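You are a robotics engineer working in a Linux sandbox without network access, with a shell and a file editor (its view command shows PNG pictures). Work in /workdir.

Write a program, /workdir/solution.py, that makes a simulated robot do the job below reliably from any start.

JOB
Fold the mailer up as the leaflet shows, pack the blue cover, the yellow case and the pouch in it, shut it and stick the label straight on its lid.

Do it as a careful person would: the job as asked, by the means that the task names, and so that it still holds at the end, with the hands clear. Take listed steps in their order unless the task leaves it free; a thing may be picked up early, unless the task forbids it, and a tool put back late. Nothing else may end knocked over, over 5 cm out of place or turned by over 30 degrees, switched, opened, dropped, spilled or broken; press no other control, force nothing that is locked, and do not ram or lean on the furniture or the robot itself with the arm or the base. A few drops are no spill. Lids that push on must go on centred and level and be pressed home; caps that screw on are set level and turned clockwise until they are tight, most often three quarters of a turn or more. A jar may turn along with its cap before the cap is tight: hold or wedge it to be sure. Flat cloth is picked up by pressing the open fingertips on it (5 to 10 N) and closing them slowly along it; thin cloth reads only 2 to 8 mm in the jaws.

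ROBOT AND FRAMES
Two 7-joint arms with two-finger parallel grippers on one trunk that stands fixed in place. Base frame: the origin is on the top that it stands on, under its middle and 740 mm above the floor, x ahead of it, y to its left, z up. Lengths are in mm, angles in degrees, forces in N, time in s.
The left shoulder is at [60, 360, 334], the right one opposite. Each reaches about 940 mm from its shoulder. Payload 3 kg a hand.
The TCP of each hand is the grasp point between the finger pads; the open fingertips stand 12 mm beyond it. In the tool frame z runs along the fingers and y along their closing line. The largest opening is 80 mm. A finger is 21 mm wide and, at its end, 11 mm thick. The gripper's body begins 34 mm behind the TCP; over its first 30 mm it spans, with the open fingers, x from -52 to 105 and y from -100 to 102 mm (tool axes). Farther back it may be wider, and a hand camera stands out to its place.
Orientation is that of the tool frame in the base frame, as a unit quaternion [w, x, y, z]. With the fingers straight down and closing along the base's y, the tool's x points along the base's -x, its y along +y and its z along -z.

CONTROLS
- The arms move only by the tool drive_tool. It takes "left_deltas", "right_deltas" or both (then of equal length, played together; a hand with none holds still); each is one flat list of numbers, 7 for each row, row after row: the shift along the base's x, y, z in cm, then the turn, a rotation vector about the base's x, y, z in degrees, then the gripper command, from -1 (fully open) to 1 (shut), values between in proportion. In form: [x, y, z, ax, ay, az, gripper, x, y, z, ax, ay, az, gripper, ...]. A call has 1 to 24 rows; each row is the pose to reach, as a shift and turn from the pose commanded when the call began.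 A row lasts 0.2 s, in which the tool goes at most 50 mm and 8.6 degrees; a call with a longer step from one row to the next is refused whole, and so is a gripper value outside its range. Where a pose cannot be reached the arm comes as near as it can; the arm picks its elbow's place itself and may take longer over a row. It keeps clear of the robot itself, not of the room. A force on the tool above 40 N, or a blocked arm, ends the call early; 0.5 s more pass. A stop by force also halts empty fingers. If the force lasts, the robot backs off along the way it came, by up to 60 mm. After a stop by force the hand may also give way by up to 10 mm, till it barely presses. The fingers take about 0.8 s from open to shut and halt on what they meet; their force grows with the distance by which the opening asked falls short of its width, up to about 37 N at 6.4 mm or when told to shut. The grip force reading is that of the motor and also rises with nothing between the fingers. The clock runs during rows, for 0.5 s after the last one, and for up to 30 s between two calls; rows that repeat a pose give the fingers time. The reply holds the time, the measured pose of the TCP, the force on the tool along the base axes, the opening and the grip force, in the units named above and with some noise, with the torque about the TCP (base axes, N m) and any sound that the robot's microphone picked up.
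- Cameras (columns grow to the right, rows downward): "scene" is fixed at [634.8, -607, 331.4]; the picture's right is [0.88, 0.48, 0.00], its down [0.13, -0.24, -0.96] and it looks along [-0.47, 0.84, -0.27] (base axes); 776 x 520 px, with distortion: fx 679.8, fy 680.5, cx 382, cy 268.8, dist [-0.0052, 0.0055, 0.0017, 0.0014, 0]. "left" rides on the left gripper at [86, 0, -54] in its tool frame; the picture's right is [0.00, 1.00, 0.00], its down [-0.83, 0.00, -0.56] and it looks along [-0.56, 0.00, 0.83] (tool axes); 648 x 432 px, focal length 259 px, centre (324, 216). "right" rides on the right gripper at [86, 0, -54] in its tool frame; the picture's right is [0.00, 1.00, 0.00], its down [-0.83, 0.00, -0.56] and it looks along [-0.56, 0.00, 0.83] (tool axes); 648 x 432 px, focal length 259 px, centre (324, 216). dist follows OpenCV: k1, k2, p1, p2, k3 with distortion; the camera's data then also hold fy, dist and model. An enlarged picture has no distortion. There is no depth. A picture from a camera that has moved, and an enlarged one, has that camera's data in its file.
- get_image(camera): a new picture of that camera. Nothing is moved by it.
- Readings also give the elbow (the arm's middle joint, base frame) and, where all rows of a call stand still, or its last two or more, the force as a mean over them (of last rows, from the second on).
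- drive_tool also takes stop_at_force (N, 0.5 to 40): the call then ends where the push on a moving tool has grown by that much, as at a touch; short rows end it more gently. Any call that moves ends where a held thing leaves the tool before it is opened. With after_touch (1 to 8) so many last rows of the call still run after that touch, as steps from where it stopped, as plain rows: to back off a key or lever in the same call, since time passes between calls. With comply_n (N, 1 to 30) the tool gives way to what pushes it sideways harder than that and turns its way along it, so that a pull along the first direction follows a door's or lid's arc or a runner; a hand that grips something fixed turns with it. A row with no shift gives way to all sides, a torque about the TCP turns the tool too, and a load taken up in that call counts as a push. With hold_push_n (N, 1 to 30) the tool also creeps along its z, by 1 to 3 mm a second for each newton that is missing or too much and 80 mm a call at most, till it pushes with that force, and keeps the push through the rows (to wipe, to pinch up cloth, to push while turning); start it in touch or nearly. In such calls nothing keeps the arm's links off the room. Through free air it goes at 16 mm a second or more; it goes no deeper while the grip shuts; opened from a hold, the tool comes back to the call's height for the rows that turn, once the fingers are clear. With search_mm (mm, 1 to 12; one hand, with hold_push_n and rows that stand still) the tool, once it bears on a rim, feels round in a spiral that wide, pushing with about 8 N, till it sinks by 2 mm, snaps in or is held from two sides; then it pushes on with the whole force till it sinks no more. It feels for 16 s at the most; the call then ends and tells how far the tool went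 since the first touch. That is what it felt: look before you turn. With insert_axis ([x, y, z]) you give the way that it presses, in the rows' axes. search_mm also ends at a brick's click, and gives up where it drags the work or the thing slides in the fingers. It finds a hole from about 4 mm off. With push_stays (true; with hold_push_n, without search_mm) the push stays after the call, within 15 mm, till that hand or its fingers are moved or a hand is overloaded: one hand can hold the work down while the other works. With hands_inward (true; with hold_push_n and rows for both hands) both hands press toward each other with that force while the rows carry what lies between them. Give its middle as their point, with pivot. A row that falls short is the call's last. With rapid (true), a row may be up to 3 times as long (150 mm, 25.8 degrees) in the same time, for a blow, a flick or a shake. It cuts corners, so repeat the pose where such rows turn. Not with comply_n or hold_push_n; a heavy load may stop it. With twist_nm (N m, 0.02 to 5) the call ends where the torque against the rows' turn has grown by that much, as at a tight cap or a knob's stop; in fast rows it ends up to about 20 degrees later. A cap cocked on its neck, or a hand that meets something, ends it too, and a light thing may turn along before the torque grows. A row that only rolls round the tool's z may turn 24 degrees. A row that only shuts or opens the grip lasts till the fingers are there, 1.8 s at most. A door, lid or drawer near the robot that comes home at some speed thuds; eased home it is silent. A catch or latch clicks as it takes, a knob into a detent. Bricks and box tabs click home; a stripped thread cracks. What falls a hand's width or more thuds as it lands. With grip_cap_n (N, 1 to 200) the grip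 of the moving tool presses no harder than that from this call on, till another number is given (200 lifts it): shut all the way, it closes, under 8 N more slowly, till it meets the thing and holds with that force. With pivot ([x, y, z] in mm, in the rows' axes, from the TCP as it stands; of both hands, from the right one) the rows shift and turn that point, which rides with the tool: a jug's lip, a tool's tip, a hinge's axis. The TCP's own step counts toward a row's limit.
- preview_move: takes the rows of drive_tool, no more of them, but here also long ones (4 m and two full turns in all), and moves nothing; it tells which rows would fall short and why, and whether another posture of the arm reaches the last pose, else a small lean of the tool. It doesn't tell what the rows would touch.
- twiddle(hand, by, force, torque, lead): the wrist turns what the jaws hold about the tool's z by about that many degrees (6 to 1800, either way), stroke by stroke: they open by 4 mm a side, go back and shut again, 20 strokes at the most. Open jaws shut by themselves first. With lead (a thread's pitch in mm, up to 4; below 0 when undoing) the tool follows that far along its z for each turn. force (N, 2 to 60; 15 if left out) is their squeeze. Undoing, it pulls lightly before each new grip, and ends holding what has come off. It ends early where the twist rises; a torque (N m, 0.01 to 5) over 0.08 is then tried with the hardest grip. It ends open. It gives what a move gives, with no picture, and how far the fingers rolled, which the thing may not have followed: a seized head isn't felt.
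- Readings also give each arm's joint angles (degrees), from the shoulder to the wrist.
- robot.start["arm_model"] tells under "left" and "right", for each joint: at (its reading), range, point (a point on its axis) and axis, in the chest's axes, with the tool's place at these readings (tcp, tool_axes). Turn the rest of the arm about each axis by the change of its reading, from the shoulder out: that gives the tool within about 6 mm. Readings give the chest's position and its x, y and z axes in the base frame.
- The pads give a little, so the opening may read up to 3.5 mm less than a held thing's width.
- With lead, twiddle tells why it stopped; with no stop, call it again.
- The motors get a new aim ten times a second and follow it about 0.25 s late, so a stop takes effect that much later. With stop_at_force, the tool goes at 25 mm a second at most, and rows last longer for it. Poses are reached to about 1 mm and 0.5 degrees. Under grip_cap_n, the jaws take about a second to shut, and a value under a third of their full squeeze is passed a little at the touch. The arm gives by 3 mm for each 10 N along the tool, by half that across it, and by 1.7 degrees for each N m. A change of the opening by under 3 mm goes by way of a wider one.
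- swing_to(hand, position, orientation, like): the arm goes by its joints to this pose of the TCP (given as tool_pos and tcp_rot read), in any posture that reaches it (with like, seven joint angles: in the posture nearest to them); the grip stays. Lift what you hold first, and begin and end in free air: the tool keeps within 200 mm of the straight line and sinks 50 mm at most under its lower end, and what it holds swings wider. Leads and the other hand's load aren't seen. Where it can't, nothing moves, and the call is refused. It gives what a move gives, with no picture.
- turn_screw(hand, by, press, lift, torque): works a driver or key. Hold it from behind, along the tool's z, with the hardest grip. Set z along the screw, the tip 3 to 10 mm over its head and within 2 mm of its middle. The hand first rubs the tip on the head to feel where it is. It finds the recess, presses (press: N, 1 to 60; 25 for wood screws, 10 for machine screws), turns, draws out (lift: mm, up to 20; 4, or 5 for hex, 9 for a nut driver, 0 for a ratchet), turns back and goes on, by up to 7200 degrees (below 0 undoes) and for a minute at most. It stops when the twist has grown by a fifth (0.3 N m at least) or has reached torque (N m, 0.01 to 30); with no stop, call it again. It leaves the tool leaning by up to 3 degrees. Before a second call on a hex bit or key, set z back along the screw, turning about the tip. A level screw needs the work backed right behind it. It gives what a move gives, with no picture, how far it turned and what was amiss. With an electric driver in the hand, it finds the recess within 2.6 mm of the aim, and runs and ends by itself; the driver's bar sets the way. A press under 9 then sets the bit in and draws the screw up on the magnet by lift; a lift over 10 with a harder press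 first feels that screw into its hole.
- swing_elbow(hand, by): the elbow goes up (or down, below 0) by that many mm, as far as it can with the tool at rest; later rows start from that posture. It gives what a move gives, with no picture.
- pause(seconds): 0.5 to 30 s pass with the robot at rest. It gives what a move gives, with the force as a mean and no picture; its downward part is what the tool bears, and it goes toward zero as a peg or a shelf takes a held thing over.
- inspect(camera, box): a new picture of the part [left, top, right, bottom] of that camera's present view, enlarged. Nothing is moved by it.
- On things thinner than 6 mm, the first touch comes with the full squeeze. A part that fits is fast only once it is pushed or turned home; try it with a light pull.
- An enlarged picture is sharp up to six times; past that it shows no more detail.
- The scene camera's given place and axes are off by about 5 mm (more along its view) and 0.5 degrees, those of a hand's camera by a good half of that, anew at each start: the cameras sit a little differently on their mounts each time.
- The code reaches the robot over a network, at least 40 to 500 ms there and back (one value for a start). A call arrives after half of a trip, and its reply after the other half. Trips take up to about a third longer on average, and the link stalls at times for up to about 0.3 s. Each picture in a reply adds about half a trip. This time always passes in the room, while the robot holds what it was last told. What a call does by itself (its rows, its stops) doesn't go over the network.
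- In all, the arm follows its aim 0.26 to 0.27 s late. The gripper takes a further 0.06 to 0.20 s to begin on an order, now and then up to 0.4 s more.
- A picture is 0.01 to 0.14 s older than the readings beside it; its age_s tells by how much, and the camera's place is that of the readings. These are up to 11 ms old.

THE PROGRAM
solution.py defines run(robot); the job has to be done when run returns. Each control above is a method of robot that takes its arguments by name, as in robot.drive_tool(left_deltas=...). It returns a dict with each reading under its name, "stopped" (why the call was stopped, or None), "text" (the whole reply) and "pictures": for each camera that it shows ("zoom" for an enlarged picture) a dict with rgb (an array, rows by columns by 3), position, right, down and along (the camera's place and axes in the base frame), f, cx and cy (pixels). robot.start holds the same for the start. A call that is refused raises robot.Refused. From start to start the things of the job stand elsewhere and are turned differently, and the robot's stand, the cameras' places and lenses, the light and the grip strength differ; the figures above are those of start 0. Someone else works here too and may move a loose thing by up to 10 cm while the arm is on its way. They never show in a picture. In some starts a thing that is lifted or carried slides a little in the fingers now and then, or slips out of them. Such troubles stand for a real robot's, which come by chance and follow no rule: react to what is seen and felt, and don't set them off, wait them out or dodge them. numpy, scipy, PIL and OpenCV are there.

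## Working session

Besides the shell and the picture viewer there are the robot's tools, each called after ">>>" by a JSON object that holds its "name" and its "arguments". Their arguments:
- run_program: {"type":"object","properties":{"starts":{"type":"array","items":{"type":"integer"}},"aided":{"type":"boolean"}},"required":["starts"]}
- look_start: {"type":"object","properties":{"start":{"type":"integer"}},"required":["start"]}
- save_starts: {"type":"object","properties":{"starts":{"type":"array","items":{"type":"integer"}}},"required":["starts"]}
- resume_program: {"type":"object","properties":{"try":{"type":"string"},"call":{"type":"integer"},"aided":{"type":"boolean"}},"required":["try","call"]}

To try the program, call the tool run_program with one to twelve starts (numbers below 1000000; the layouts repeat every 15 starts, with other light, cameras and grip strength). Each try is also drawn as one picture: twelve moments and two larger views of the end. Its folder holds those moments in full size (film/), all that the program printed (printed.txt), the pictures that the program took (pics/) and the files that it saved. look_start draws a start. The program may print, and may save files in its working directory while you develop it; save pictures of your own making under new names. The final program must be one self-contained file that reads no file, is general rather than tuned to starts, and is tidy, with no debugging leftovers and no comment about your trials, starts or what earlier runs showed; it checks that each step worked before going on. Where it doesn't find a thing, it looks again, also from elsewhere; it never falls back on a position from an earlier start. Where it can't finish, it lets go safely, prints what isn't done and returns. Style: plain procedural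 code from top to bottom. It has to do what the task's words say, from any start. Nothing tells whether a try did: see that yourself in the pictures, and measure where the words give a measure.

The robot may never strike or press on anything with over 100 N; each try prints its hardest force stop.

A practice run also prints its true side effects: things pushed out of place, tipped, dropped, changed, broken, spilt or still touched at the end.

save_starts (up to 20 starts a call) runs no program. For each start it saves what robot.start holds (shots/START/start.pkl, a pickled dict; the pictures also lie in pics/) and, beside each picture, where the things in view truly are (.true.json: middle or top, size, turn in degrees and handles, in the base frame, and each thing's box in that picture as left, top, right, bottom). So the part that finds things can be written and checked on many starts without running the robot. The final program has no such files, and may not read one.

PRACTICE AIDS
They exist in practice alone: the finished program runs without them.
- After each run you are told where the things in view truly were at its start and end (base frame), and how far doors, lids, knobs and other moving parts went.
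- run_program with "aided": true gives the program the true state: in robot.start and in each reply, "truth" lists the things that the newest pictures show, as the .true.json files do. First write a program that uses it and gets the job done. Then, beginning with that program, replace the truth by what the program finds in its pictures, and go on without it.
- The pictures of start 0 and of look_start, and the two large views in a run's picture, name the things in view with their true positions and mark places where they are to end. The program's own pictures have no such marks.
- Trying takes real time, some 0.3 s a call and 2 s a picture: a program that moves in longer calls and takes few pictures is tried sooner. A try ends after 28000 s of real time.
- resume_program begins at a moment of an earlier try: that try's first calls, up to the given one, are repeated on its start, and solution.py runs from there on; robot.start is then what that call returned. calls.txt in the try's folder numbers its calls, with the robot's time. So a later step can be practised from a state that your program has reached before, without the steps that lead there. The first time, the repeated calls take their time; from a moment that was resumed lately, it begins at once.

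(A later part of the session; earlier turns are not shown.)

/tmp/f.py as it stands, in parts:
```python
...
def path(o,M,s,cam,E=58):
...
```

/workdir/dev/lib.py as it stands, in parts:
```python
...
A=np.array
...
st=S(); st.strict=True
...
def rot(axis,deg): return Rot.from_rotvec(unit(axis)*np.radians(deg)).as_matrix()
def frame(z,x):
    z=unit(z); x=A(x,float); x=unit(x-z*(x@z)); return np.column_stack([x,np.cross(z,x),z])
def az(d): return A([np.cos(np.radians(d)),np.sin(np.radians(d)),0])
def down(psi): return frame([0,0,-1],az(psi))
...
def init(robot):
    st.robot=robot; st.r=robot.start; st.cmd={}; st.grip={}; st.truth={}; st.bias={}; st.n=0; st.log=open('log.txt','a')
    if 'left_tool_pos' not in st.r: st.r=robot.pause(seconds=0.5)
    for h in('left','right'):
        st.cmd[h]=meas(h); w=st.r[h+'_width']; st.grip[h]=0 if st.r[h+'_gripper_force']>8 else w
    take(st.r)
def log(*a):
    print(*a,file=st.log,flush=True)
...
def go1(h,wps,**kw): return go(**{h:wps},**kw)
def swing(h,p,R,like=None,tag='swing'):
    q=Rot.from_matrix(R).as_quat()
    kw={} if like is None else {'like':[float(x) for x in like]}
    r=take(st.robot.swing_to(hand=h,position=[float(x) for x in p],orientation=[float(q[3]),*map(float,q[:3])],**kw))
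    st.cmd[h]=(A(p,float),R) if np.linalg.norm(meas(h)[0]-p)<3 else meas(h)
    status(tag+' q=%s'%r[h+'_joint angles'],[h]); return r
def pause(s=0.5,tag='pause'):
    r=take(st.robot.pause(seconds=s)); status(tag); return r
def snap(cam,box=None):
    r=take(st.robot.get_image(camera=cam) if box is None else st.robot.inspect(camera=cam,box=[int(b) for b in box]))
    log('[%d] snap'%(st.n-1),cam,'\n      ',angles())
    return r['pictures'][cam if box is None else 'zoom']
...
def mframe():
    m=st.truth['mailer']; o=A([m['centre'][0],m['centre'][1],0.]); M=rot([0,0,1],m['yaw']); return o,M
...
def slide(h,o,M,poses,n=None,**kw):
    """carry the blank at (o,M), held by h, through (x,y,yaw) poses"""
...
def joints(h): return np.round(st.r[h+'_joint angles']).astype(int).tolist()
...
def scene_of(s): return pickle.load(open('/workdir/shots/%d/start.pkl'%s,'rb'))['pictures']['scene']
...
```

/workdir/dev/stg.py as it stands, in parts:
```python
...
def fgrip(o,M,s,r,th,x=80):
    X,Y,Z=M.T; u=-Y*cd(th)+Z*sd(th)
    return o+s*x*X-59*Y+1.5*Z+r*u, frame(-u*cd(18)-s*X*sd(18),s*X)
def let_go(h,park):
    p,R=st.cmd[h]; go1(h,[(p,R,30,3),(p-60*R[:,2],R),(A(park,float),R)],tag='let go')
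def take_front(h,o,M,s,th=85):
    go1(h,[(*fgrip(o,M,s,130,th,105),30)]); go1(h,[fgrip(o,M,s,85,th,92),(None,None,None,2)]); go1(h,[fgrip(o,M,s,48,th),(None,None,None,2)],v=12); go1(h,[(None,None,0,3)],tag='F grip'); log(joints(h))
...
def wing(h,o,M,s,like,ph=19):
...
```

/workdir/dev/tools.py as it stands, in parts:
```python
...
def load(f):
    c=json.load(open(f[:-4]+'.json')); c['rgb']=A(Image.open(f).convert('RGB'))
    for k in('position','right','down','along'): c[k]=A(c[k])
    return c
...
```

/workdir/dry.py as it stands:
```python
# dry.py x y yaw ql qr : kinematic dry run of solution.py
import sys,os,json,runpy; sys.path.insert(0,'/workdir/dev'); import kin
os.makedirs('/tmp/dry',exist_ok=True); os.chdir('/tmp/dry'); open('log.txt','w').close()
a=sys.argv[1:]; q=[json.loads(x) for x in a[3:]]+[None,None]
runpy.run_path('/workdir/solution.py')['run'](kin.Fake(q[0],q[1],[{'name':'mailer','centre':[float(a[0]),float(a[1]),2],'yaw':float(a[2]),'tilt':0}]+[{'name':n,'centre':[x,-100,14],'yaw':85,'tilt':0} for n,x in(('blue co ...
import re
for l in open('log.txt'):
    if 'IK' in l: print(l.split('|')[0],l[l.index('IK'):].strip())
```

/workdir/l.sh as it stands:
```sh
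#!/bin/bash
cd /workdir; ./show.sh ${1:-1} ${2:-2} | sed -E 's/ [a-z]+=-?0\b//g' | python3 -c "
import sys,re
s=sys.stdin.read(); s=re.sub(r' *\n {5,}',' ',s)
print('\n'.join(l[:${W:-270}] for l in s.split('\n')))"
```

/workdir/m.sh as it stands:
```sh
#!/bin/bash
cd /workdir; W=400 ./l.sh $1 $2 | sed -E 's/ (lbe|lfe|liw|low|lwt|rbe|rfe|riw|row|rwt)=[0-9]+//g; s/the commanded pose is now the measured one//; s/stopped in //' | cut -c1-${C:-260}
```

```bash
cd /workdir; cat > /tmp/lay.py <<'E'
import json,glob,pickle
for s in range(15):
    T={}
    for f in glob.glob('shots/%d/pics/*.true.json'%s):
        d=json.load(open(f))
        for t in (d if isinstance(d,list) else d.get('things',d)): T[t['name']]=t
    print(s,' '.join('%s(%d,%d,%d)'%(n[:4] if n!='label feeder' else 'feed',*T[n]['centre'][:2],T[n]['yaw']) if n in T else n+'?' for n in['mailer','blue cover','yellow case','pouch','label feeder','label']))
E
python3 /tmp/lay.py
```

```text
0 mail(231,250,97) blue(275,-148,-94) yell(198,-143,-94) pouc(126,-138,-94) feed(137,615,103) labe(174,623,103)
1 mail(221,233,92) blue(115,-141,93) yell(191,-138,93) pouc(264,-134,93) feed(198,627,101) labe(236,634,101)
2 mail(275,225,102) blue(180,-182,89) yell(257,-183,89) pouc(330,-184,89) feed(254,612,123) labe(286,633,123)
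3 mail(197,250,84) blue(135,-125,89) yell(212,-126,89) pouc(285,-126,89) feed(153,611,117) labe(187,628,117)
4 mail(219,200,59) blue(314,-185,-93) yell(237,-181,-93) pouc(164,-178,-93) feed(211,549,105) labe(248,559,105)
5 mail(220,238,102) blue(107,-162,90) yell(184,-163,90) pouc(257,-163,90) feed(198,605,60) labe(231,586,60)
6 mail(218,275,71) blue(127,-148,87) yell(204,-151,87) pouc(277,-155,87) feed(205,595,66) labe(240,579,66)
7 mail(210,211,92) blue(175,-166,78) yell(250,-182,78) pouc(322,-197,78) feed(210,546,97) labe(248,551,97)
8 mail(242,245,103) blue(115,-142,95) yell(192,-134,95) pouc(264,-128,95) label feeder? labe(148,624,63)
9 mail(244,242,92) blue(112,-153,89) yell(189,-154,89) pouc(262,-155,89) feed(203,575,90) labe(241,575,90)
10 mail(229,233,96) blue(265,-143,-88) yell(188,-146,-88) pouc(115,-149,-88) feed(125,619,98) labe(162,624,98)
11 mail(254,264,91) blue(135,-120,88) yell(212,-122,88) pouc(285,-124,88) feed(196,594,101) labe(233,601,101)
12 mail(209,259,81) blue(170,-76,-1) yell(168,-153,-1) pouc(167,-226,-1) feed(187,631,68) labe(222,616,68)
13 mail(256,202,99) blue(108,-155,82) yell(184,-166,82) pouc(256,-176,82) feed(208,637,67) labe(243,623,67)
14 mail(244,265,83) blue(178,-57,-1) yell(176,-134,-1) pouc(175,-207,-1) feed(147,627,68) labe(182,613,68)
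```

```bash
cd /workdir
cat >> dev/stg.py <<'E'
def pack(name,o,M,zrest,h='left'):
    X,Y,Z=M.T; t=st.truth[name]; c=A(t['centre'],float); ax=az(t['yaw'])
    ax=ax*np.sign(ax@az(60)); R=frame(-Z,ax); g=A([c[0],c[1],24.])
    go1(h,[(A([c[0],c[1],130]),R,70)]); go1(h,[(g+40*Z,R),(g+40*Z,R,None,2)]); go1(h,[(g,R),(g,R,None,2)],v=15); go1(h,[(g,R,0,4)],tag='grip '+name); log(joints(h))
    go1(h,[(g+30*Z,R)],v=15); pause(1,'weigh')
    Rl=rot(X,15)@frame(-Z,X); q=o-15*Y+max(45,zrest+8+10+7)*Z; up=-Rl[:,2]
    go1(h,[(g+110*Z,R),(q+90*up,Rl),(None,None,None,2)]); go1(h,[(q,Rl),(None,None,None,2)],v=15,tag='in'); log(joints(h))
    w=st.r[h+'_width']
    go1(h,[(q,Rl,w+7,4)],tag='release'); go1(h,[(q+90*up,Rl)],v=20,tag='out'); snap(h)
    log(name,M.T@(A(st.truth[name]['centre'])-o),st.truth[name]['yaw'],st.truth[name]['tilt'])
E
cat > solution.py <<'E'
import sys; sys.path.insert(0,'/workdir/dev')
from stg import *
def run(robot):
    init(robot); st.scene=scene_of(11); st.grip['right']=0; st.grip['left']=40
    o,M=mframe()
    let_go('right',[450,-150,250])
    p,R=fgrip(o,M,1,150,85,115); swing('left',p,R,like=[0,10,0,140,0,60,-120])
    take_front('left',o,M,1)
    o,M=slide('left',o,M,[(325,200,80),(330,245,108)])
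    wing('right',o,M,-1,[27,31,9,136,100,60,10]); snap('scene')
    go1('right',[(st.cmd['right'][0]+100*Z,None)]); swing('right',A([480,-400,250]),down(200),like=[0,20,0,120,0,60,0])
    o,M=slide('left',o,M,[(290,140,90)])
    let_go('left',[400,200,250])
    snap('scene')
    o,M=mframe()
    for n,z in(('blue cover',3),('yellow case',19),('pouch',35)): pack(n,o,M,z)
    snap('scene')
E
python3 dry.py 310 140 48 "[5,32,-22,126,39,111,-14]" "[40,24,19,151,16,-12,-14]" | sed -n '7,28p'
```

```text
[7 t0] slide  IKl: err0 margin10 q[-20, 8, 25, 164, 69, 16, -134]
[8 t0]   IKr: err0 margin23 q[-17, -21, 44, 151, 45, 40, -62]
[9 t0] swing q=[8.0, 21.0, 24.0, 153.0, 102.0, 77.0, -14.0]  IK: err0 margin21
[10 t0] wing  IKr: err0 margin22 q[5, 35, 34, 146, 107, 67, -21]
[11 t0] sweep1  IKr: err0 margin29 q[-2, 38, 41, 140, 103, 61, -16]
[12 t0] sweep2  IKr: err0 margin35 q[-1, 45, 48, 134, 106, 53, -17]
[13 t0] squeeze  IKr: err0 margin40 q[-2, 46, 49, 134, 106, 52, -18]
[15 t0] out  IKr: err0 margin30 q[-18, 35, 52, 144, 95, 58, -11]
[17 t0]   IKr: err0 margin24 q[-33, 9, 69, 150, 102, 70, 4]
[18 t0] swing q=[-4.0, -15.0, -2.0, 148.0, -1.0, 47.0, -25.0]  IK: err0 margin26
[19 t0] slide  IKl: err0 margin10 q[-5, 10, 32, 162, 67, 14, -128]
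[20 t0] let go  IKl: err0 margin8 q[-7, -26, 26, 156, 38, 54, -97]
[22 t0]   IKl: err0 margin12 q[-28, -23, 112, 142, 39, 35, -42]
[23 t0]   IKl: err0 margin34 q[-30, -43, 118, 137, 67, 41, -60]
[24 t0]   IKl: err0 margin38 q[-30, -54, 119, 134, 79, 46, -65]
[25 t0] grip blue cover  IKl: err0 margin40 q[-29, -56, 119, 134, 80, 47, -65]
[26 t0]   IKl: err0 margin38 q[-26, -53, 114, 136, 75, 49, -63]
[28 t0]   IKl: err0 margin24 q[-47, -24, 92, 150, 32, 50, -114]
[29 t0] in  IKl: err0 margin23 q[-61, -39, 115, 150, 57, 47, -131]
[30 t0] release  IKl: err0 margin24 q[-59, -42, 113, 149, 60, 50, -132]
[31 t0] out  IKl: err0 margin25 q[-46, -34, 93, 148, 43, 56, -122]
[33 t0]   IKl: err0 margin26 q[-31, -45, 104, 135, 61, 52, -65]
```

>>> {"name": "resume_program", "arguments": {"try": "045_start11", "call": 127, "aided": true}}

```text
start 11: the program crashed; ended at 381 s after 30 calls; force stops 2, the hardest at 47 N; side effects: order box left dust is still touched; order blue is still touched; order box does not stay where it was left; picture: runs/046_start11/film.png
truly, at the start (base frame, mm): mailer middle [254.0, 264.0, 2.0], turned 91.0 degrees; blue cover middle [135.0, -120.0, 14.0], turned 88.0 degrees; mailer inside top [250.0, 263.0, 3.0], turned 91.0 degrees; yellow case middle [212.0, -122.0, 14.0], turned 88.0 degrees; pouch middle [285.0, -124.0, 14.0], turned 88.0 degrees; label middle [233.0, 601.0, 75.0], turned 101.0 degrees; mailer right front ear middle [341.0, 397.0, 2.0], turned to -0.0 degrees (shut 90.0, open 0.0); mailer right inner wall middle [250.0, 473.0, 2.0], turned to 0.0 degrees (shut 90.0, open 0.0); mailer right wall top middle [251.0, 438.0, 2.0], turned to 0.0 degrees (shut 90.0, open 0.0); mailer right outer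 wall middle [251.0, 403.0, 2.0], turned to -0.0 degrees (shut 90.0, open 0.0); mailer front wall middle [345.0, 265.0, 2.0], turned to -0.0 degrees (shut 90.0, open 0.0); label feeder middle [196.0, 594.0, 38.0], turned 101.0 degrees; mailer left front ear middle [346.0, 134.0, 2.0], turned to -0.0 degrees (shut 90.0, open 0.0); mailer right back ear middle [162.0, 393.0, 2.0], turned to 0.0 degrees (shut 90.0, open 0.0)
truly, at the end (base frame, mm): mailer middle [357.0, 353.0, 37.0], turned 97.0 degrees; blue cover middle [312.0, 144.0, 85.0], turned 91.0 degrees; yellow case middle [233.0, -92.0, 14.0], turned 85.0 degrees; pouch middle [306.0, -99.0, 14.0], turned 85.0 degrees; label middle [233.0, 601.0, 75.0], turned 101.0 degrees; mailer left lid wing middle [299.0, 233.0, 119.0], turned to 82.6 degrees (shut 90.0, open 0.0); mailer left wall top middle [348.0, 239.0, 82.0], turned to 80.9 degrees (shut 90.0, open 0.0); mailer left back ear middle [325.0, 242.0, 40.0], turned to 89.5 degrees (shut 90.0, open 0.0); mailer left outer wall middle [359.0, 241.0, 52.0], turned to 89.6 degrees (shut 90.0, open 0.0); mailer left inner wall middle [358.0, 248.0, 54.0], turned to 98.4 degrees (shut 90.0, open 0.0); mailer left front ear middle [392.0, 247.0, 66.0], turned to 89.5 degrees (shut 90.0, open 0.0); mailer lid middle [264.0, 329.0, 127.0], turned to 16.4 degrees (shut 90.0, open 0.0); mailer back wall middle [288.0, 343.0, 43.0], turned to 84.0 degrees (shut 90.0, open 0.0); mailer tuck flap middle [250.0, 316.0, 210.0], turned to 0.4 degrees (shut 90.0, open 0.0); mailer front wall middle [404.0, 352.0, 88.0], turned to 84.2 degrees (shut 90.0, open 0.0); order tray middle [228.0, -92.0, 6.0], turned 85.0 degrees
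truly, parts that move: mailer right front ear turns from 90 (shut) to 0 (open) degrees: -0 at the start, -0 to 89.7 on the way, 89.5 at the end; mailer right inner wall turns from 90 (shut) to 0 (open) degrees: 0 at the start, -2.1 to 99.5 on the way, 89.9 at the end; mailer right wall top turns from 90 (shut) to 0 (open) degrees: 0 at the start, -2.1 to 90.5 on the way, 89.4 at the end; mailer right outer wall turns from 90 (shut) to 0 (open) degrees: -0 at the start, -0 to 90.1 on the way, 89.5 at the end; mailer front wall turns from 90 (shut) to 0 (open) degrees: -0 at the start, -0 to 84.4 on the way, 84.2 at the end; mailer left front ear turns from 90 (shut) to 0 (open) degrees: -0 at the start, -0 to 89.5 on the way, 89.5 at the end; mailer right back ear turns from 90 (shut) to 0 (open) degrees: 0 at the start, 0 to 89.7 on the way, 89.5 at the end; mailer left inner wall turns from 90 (shut) to 0 (open) degrees: 98.7 at the start, 98.4 to 98.9 on the way, 98.4 at the end
stopped: in
```

```bash
cd /workdir; ./m.sh 0.8 3 | grep -v -E '^\[[0-9]+ t[0-9]+\]  \|' | sed -E 's/ (fw|bw)=8[345]//g' | cut -c1-200
```

```text
runs/046_start11
[1 t322] let go | L [376.6, 326.8, 143.3] F[-0.1, 0.0, 0.4] w39.5 | R [451.0, -147.3, 249.7] F[-0.5, -0.5, 0.3] w29.6 M[311, 141, 2] y48 t0 l=-15 rlw=90
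[2 t325] swing q=[9.9, 2.9, 11.2, 143.9, 19.9, 46.1, -125.5] | L [441.6, 178.4, 151.0] F[0.3, -0.3, -0.3] w39.5 M[311, 141, 2] y48 t0 l=-15 rlw=90
[6 t331] F grip | L [411.7, 157.0, 49.4] F[-0.7, -0.5, 0.8] w2.4 | R [451.1, -147.3, 249.6] F[0.2, 0.1, -0.2] w29.6 M[313, 143, 2] y48 t0 l=-20 rlw=91
[6, 18, 20, 147, 21, 28, -125]
[7 t335] slide | L [364.7, 341.2, 49.3] F[2.5, -2.2, 5.3] w2.4 | R [451.1, -147.3, 249.5] F[-0.2, -0.1, -0.2] w29.6 M[328, 249, 2] y108 t0 l=-20 rlw=91
[9 t339] swing q=[24.7, 19.5, 8.1, 153.4, 104.8, 81.9, -12.6] | R [273.0, 6.8, 134.5] F[-0.5, 0.3, 0.2] w39.7 M[328, 249, 2] y108 t0 llw=1 rlw=91
[10 t341] wing | L [364.4, 341.0, 49.2] F[-0.2, -0.8, 6.0] w2.4 | R [253.1, 62.3, 96.5] F[0.0, 0.3, -0.0] w39.7 M[328, 249, 2] y108 t0 llw=1
[11 t343] sweep1 | L [365.5, 341.8, 49.2] F[2.6, -1.1, 3.3] w2.4 | R [294.7, 79.9, 109.7] F[-2.9, -1.9, -1.7] w39.3 M[332, 248, 2] y110 t0 llw=37
[12 t345] sweep2 | L [364.3, 341.3, 49.1] F[-1.4, 1.0, 6.6] w2.4 | R [286.0, 134.9, 112.3] F[0.5, -1.1, 0.7] w39.7 M[327, 249, 2] y108 t0 llw=112 l=-20
[13 t347] squeeze | L [365.7, 343.6, 49.5] F[3.5, 8.2, 4.7] w2.4 | R [284.3, 133.3, 111.6] F[-3.8, -8.0, 0.0] w13.4 M[330, 251, 3] y109 t1 llw=141 l=-19
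[14 t354] pause | L [365.7, 343.6, 49.5] F[3.6, 8.0, 4.6] w2.4 | R [284.3, 133.3, 111.7] F[-3.5, -8.0, 0.1] w13.4 M[330, 251, 3] y109 t1 llw=141 l=-19
[15 t357] out | L [365.0, 341.3, 49.1] F[0.6, 0.0, 5.0] w2.4 | R [314.8, 46.8, 141.3] F[-0.2, -0.3, 0.4] w40.0 M[328, 249, 2] y108 t0 llw=83
[28, 22, 7, 145, 106, 80, -7]
[16] snap scene M[328, 249, 2] y108 t0 llw=83
[18 t361] swing q=[-5.0, -15.0, -0.5, 148.4, -0.1, 46.6, -25.3] | R [479.8, -400.2, 249.7] F[0.8, -0.4, 0.0] w40.0 M[328, 249, 2] y108 t0 l=-20 rlw=90
[19 t364] slide | L [354.1, 221.3, 49.6] F[0.9, 0.4, 1.3] w2.4 | R [479.8, -400.1, 249.5] F[-0.2, 0.2, 0.4] w40.0 M[290, 145, 2] y90 t0 l=-20 rlw=90
[20 t366] let go | L [399.2, 204.6, 247.9] F[0.4, -0.1, 0.7] w29.8 | R [479.8, -400.1, 249.5] F[0.3, 0.3, 0.0] w40.0 M[287, 147, 2] y91 t0 llw=83 l=-16 rlw=89
[21] snap scene M[287, 147, 2] y91 t0 llw=83 l=-16 rlw=89
[25 t374] grip blue cover | L [157.1, -86.0, 24.0] F[0.2, -0.4, -0.0] w48.8 | R [479.8, -400.1, 249.5] F[0.1, 0.1, 0.1] w40.0 M[287, 147, 2] y91 t0 llw=83 l=-14
[-58, -32, 144, 139, 54, 23, -57]
[27 t376] weigh | L [157.6, -85.0, 55.1] F[-0.1, 0.2, -0.3] w48.8 | R [479.8, -400.1, 249.5] F[0.0, 0.2, 0.2] w40.0 M[287, 147, 2] y91 t0 llw=83 l=-14
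[29 t381] in | L [314.4, 142.3, 93.7] F[-0.2, -0.6, 6.9] w48.9 | R [479.9, -399.9, 249.5] F[-0.8, -0.5, 0.2] w40.0 STOP:row 5 (left hand): the force on the tool passed its limit at 47 N (the readings 
[30] snap scene M[357, 353, 37] y97 t23 llw=83 l=17
stopped: in
```

View /tmp/a.png

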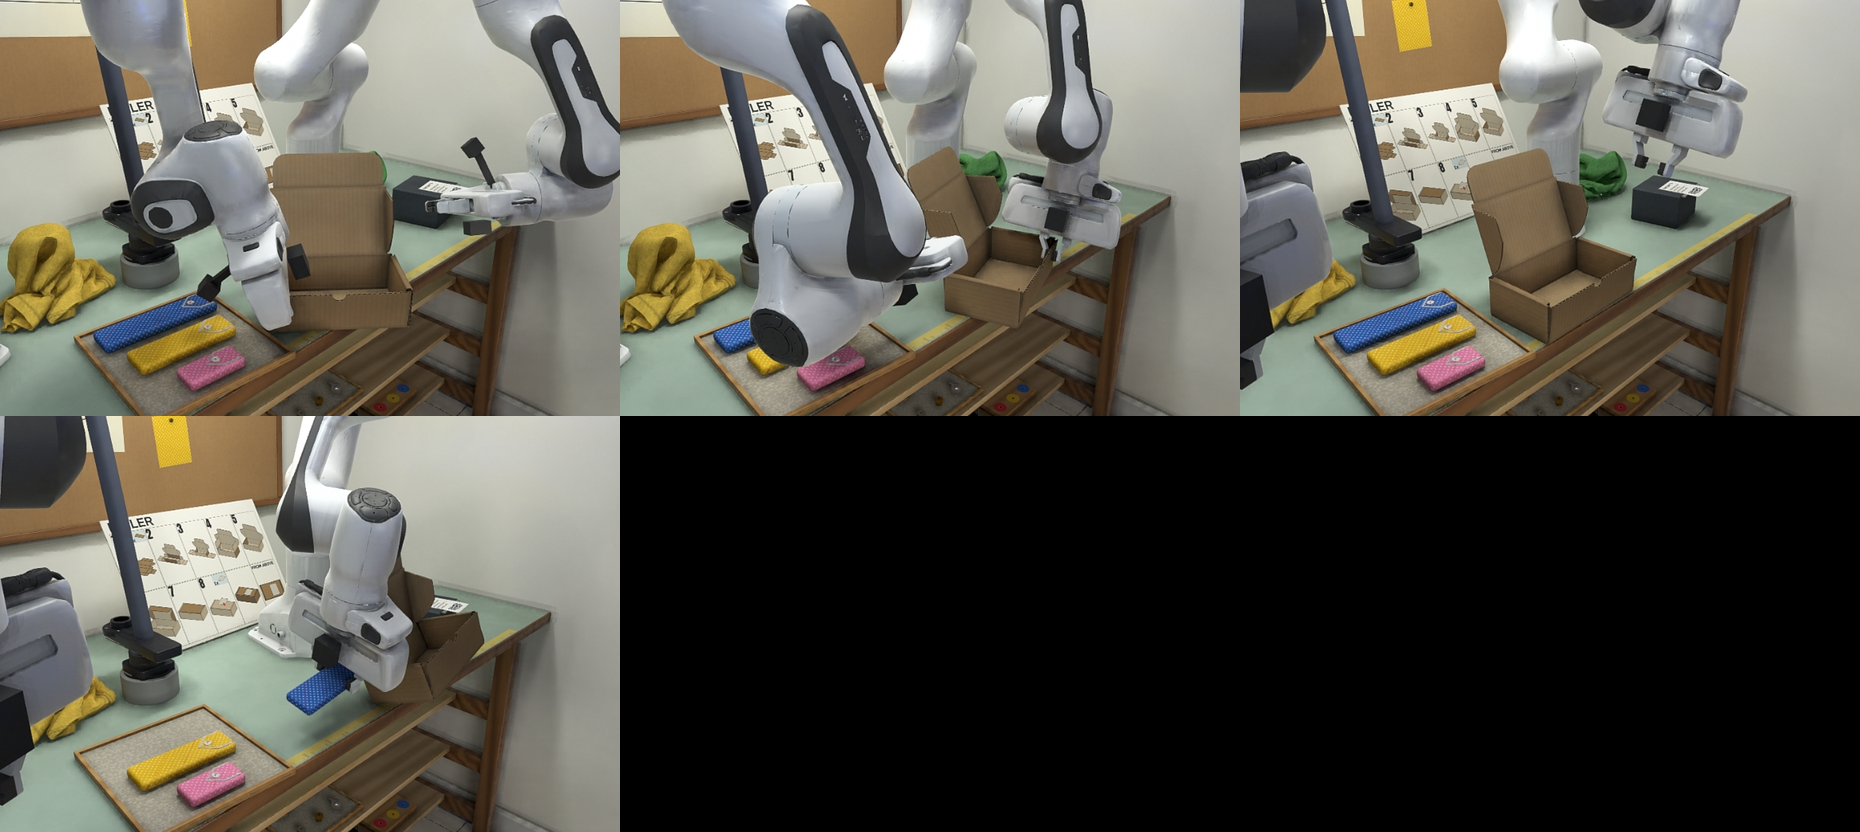

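```bash
cd /workdir; ls; cat solution.py
```

```text
dev
dry.py
l.sh
m.sh
mont.py
pics
runs
shots
show.sh
solution.py
start0
import sys; sys.path.insert(0,'/workdir/dev')
from stg import *
def run(robot):
    init(robot); st.scene=scene_of(11); st.grip['right']=0; st.grip['left']=40
    o,M=mframe()
    let_go('right',[450,-150,250])
    p,R=fgrip(o,M,1,150,85,115); swing('left',p,R,like=[0,10,0,140,0,60,-120])
    take_front('left',o,M,1)
    o,M=slide('left',o,M,[(325,200,80),(330,245,108)])
    wing('right',o,M,-1,[27,31,9,136,100,60,10]); snap('scene')
    go1('right',[(st.cmd['right'][0]+100*Z,None)]); swing('right',A([480,-400,250]),down(200),like=[0,20,0,120,0,60,0])
    o,M=slide('left',o,M,[(290,140,90)])
    let_go('left',[400,200,250])
    snap('scene')
    o,M=mframe()
    for n,z in(('blue cover',3),('yellow case',19),('pouch',35)): pack(n,o,M,z)
    snap('scene')
```

```bash
cd /workdir; cat dev/lib.py; wc dev/*.py
```

```text
import numpy as np, json, pickle
from scipy.spatial.transform import Rotation as Rot
from PIL import Image
A=np.array
class S: pass
st=S(); st.strict=True
def unit(v):
    v=A(v,float); return v/np.linalg.norm(v)
def rot(axis,deg): return Rot.from_rotvec(unit(axis)*np.radians(deg)).as_matrix()
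def frame(z,x):
    z=unit(z); x=A(x,float); x=unit(x-z*(x@z)); return np.column_stack([x,np.cross(z,x),z])
def az(d): return A([np.cos(np.radians(d)),np.sin(np.radians(d)),0])
def down(psi): return frame([0,0,-1],az(psi))
def meas(h,r=None):
    r=r or st.r; q=r[h+'_tcp_rot']
    return A(r[h+'_tool_pos'],float),Rot.from_quat([q[1],q[2],q[3],q[0]]).as_matrix()
def init(robot):
    st.robot=robot; st.r=robot.start; st.cmd={}; st.grip={}; st.truth={}; st.bias={}; st.n=0; st.log=open('log.txt','a')
    if 'left_tool_pos' not in st.r: st.r=robot.pause(seconds=0.5)
    for h in('left','right'):
        st.cmd[h]=meas(h); w=st.r[h+'_width']; st.grip[h]=0 if st.r[h+'_gripper_force']>8 else w
    take(st.r)
def log(*a):
    print(*a,file=st.log,flush=True)
def take(r):
    if 'left_tool_pos' in r: st.r=r
    for t in r.get('truth') or []: st.truth[t['name']]=t
    st.seen=[t['name'] for t in r.get('truth') or []]
    st.n+=1
    return r
def angles():
    s=''
    for n in sorted(st.seen):
        t=st.truth[n]
        if 'now' in t: s+=' %s=%.0f'%(''.join(w[0] for w in n.split()[1:])+('t' if 'tuck' in n else ''),t['now'])
    m=st.truth.get('mailer')
    if m: s='M%s y%.0f t%s'%([int(v) for v in m['centre']],m['yaw'],m['tilt'])+s
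    return s
def status(tag,hands=('left','right')):
    r=st.r; s='[%d t%.0f] %s'%(st.n-1,r['time'],tag)
    for h in hands:
        f=r.get(h+'_mean force',r[h+'_wrist_force'])
        s+=' | %s %s F%s w%.1f'%(h[0].upper(),np.round(r[h+'_tool_pos'],1).tolist(),np.round(f,1).tolist(),r[h+'_width'])
    if r['stopped']: s+=' STOP:'+('touch' if 'as was asked' in r['stopped'] else r['stopped'][:150])
    extra=[k+':'+str(r[k]) for k in r if not k.startswith(('left_','right_','chest','left joints','right joints','stopped in','stops so far')) and k not in('stopped','text','time','truth','pictures')]
    log(s,' '.join(extra),'\n      ',angles())
def expand(h,wps,v,w):
    p,R=st.cmd[h]; g=st.grip[h]; out=[]
    for wp in wps:
        p1=p if wp[0] is None else A(wp[0],float); R1=R if wp[1] is None else wp[1]
        g1=g if len(wp)<3 or wp[2] is None else wp[2]
        out.append((p,R,p1,R1,g1,wp[3] if len(wp)>3 else max(1,int(np.ceil(max(np.linalg.norm(p1-p)/v,np.degrees(Rot.from_matrix(R1@R.T).magnitude())/w)-1e-6)))))
        p,R,g=p1,R1,g1
    return out
def go(left=None,right=None,v=40,w=8,tag='',**kw):
    """waypoints (p,R,width[,rows]); both hands are synchronised waypoint by waypoint"""
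    W={h:x for h,x in(('left',left),('right',right)) if x}
    seg={h:expand(h,x,v,w) for h,x in W.items()}
    rows={h:[] for h in W}
    for i in range(max(len(s) for s in seg.values())):
        n=max(s[i][5] for s in seg.values() if i<len(s))
        for h,s in seg.items():
            if i>=len(s): rows[h]+=[rows[h][-1]]*n; continue
            p,R,p1,R1,g,_=s[i]; rv=Rot.from_matrix(R1@R.T).as_rotvec()
            rows[h]+=[(p+(p1-p)*k/n,Rot.from_rotvec(rv*k/n).as_matrix()@R,g) for k in range(1,n+1)]
    N=len(next(iter(rows.values()))); a=0; heard=[]
    while a<N:
        args={}
        for h in W:
            p0,R0=st.cmd[h]; p0=p0+st.bias.pop(h,0)
            args[h+'_deltas']=[float(x) for p,R,g in rows[h][a:a+24] for x in [*(p-p0)/10,*np.degrees(Rot.from_matrix(R@R0.T).as_rotvec()),np.clip(1-g/40,-1,1)]]
        r=take(st.robot.drive_tool(**args,**kw)); why=r['stopped'] or ''
        if 'heard' in r: heard.append(r['heard'])
        for h in W:
            p,R,g=rows[h][a:a+24][-1]; st.grip[h]=g
            pm,Rm=meas(h); f=A(r[h+'_wrist_force'])
            if 'out of reach' in r['text']: log('   REACH',h,np.round(pm-p,1),[l for l in r['text'].split('\n') if 'reach' in l])
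            if why or kw.get('hold_push_n') or kw.get('comply_n'): st.cmd[h]=(pm,Rm)
            elif np.linalg.norm(f)<2.5 and np.linalg.norm(pm-p)<6: st.cmd[h]=(p,R); st.bias[h]=0.5*(pm-p)
            else: st.cmd[h]=(p,R)
        status(tag)
        if 'left the tool' in why:
            a+=int(why.split('row ')[1].split()[0]); continue
        if why and not kw.get('stop_at_force') or 'out of reach' in r['text']:
            if st.strict: snap('scene'); raise SystemExit('stopped: '+tag)
        if why: break
        a+=24
    if heard: r['heard']=heard
    return r
def go1(h,wps,**kw): return go(**{h:wps},**kw)
def swing(h,p,R,like=None,tag='swing'):
    q=Rot.from_matrix(R).as_quat()
    kw={} if like is None else {'like':[float(x) for x in like]}
    r=take(st.robot.swing_to(hand=h,position=[float(x) for x in p],orientation=[float(q[3]),*map(float,q[:3])],**kw))
    st.cmd[h]=(A(p,float),R) if np.linalg.norm(meas(h)[0]-p)<3 else meas(h)
    status(tag+' q=%s'%r[h+'_joint angles'],[h]); return r
def pause(s=0.5,tag='pause'):
    r=take(st.robot.pause(seconds=s)); status(tag); return r
def snap(cam,box=None):
    r=take(st.robot.get_image(camera=cam) if box is None else st.robot.inspect(camera=cam,box=[int(b) for b in box]))
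    log('[%d] snap'%(st.n-1),cam,'\n      ',angles())
    return r['pictures'][cam if box is None else 'zoom']
def proj(c,P):
    d=A(P,float)-A(c['position']); z=d@A(c['along'])
    return np.stack([c['cx']+c['f']*(d@A(c['right']))/z,c['cy']+c.get('fy',c['f'])*(d@A(c['down']))/z],-1)
def zoom(cam,P,half):
    c=st.robot.start['pictures'][cam] if cam=='scene' and 'scene' in st.robot.start.get('pictures',{}) else st.scene
    u,v=proj(c,P); d=half*c['f']/np.linalg.norm(A(P)-c['position'])
    return snap(cam,[max(0,u-d),max(0,v-d*.67),min(776,u+d),min(520,v+d*.67)])
def lookpose(c,u,tilt=0):
    """hand pose that puts its camera at c looking straight down, fingers toward azimuth u"""
    uu=az(u); Z=A([0,0,1.])
    R=frame(-0.8267*Z+0.5625*uu,0.5625*Z+0.8267*uu)
    R=rot(np.cross(uu,Z),tilt)@R
    return A(c,float)-R@A([86,0,-54.]),R
def mframe():
    m=st.truth['mailer']; o=A([m['centre'][0],m['centre'][1],0.]); M=rot([0,0,1],m['yaw']); return o,M
def arc(p,R,c,ax,a0,a1,step=6):
    n=max(1,int(np.ceil(abs(a1-a0)/step)))
    return [(c+rot(ax,a)@(p-c),rot(ax,a)@R,None,1) for a in np.linspace(a0,a1,n+1)[1:]]
def moment(h): 
    return np.round(st.r[h+'_moment'],2).tolist()
Z=A([0,0,1.])
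def touch(h,d,dist=15,f=3,v=3):
    p,R=st.cmd[h]; r=go1(h,[(p+unit(d)*dist,R)],v=v,stop_at_force=f,tag='touch'); return bool(r['stopped'])
def step(h,d,v=20,n=None,**kw):
    p,R=st.cmd[h]; return go1(h,[(p+A(d,float),R,None)+((n,) if n else ())],v=v,**kw)
def hold(h,f,n=6):
    p,R=st.cmd[h]; return go1(h,[(p,R,None,n)],hold_push_n=f,push_stays=True,tag='hold')
def sd(a): return np.sin(np.radians(a))
def cd(a): return np.cos(np.radians(a))
def slerp(R0,R1,t): return Rot.from_rotvec(Rot.from_matrix(R1@R0.T).as_rotvec()*np.clip(t,0,1)).as_matrix()@R0
def slide(h,o,M,poses,n=None,**kw):
    """carry the blank at (o,M), held by h, through (x,y,yaw) poses"""
    p,R=st.cmd[h]; pl=M.T@(p-o); Rl=M.T@R; cur=A([o[0],o[1],np.degrees(np.arctan2(M[1,0],M[0,0]))]); w=[]
    for q in poses:
        q=A(q,float); d=q-cur; d[2]=(d[2]+180)%360-180; k=int(max(np.linalg.norm(d[:2])/15,abs(d[2])/4))+1
        for i in range(1,k+1):
            c=cur+d*i/k; Mi=rot(Z,c[2]); w.append((A([c[0],c[1],0])+Mi@pl,Mi@Rl,None,1))
        cur=cur+d
    go1(h,w,tag='slide',**kw); return A([cur[0],cur[1],0]),rot(Z,cur[2])
def joints(h): return np.round(st.r[h+'_joint angles']).astype(int).tolist()
import pickle
def scene_of(s): return pickle.load(open('/workdir/shots/%d/start.pkl'%s,'rb'))['pictures']['scene']
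def tipwp(T,R,w=None,n=None): return (T-12*R[:,2],R,w)+((n,) if n else ())
   83   272  4581 dev/kin.py
  145   612  7785 dev/lib.py
  242   592 14084 dev/stg.py
   23    55  1199 dev/tools.py
  493  1531 27649 total
```

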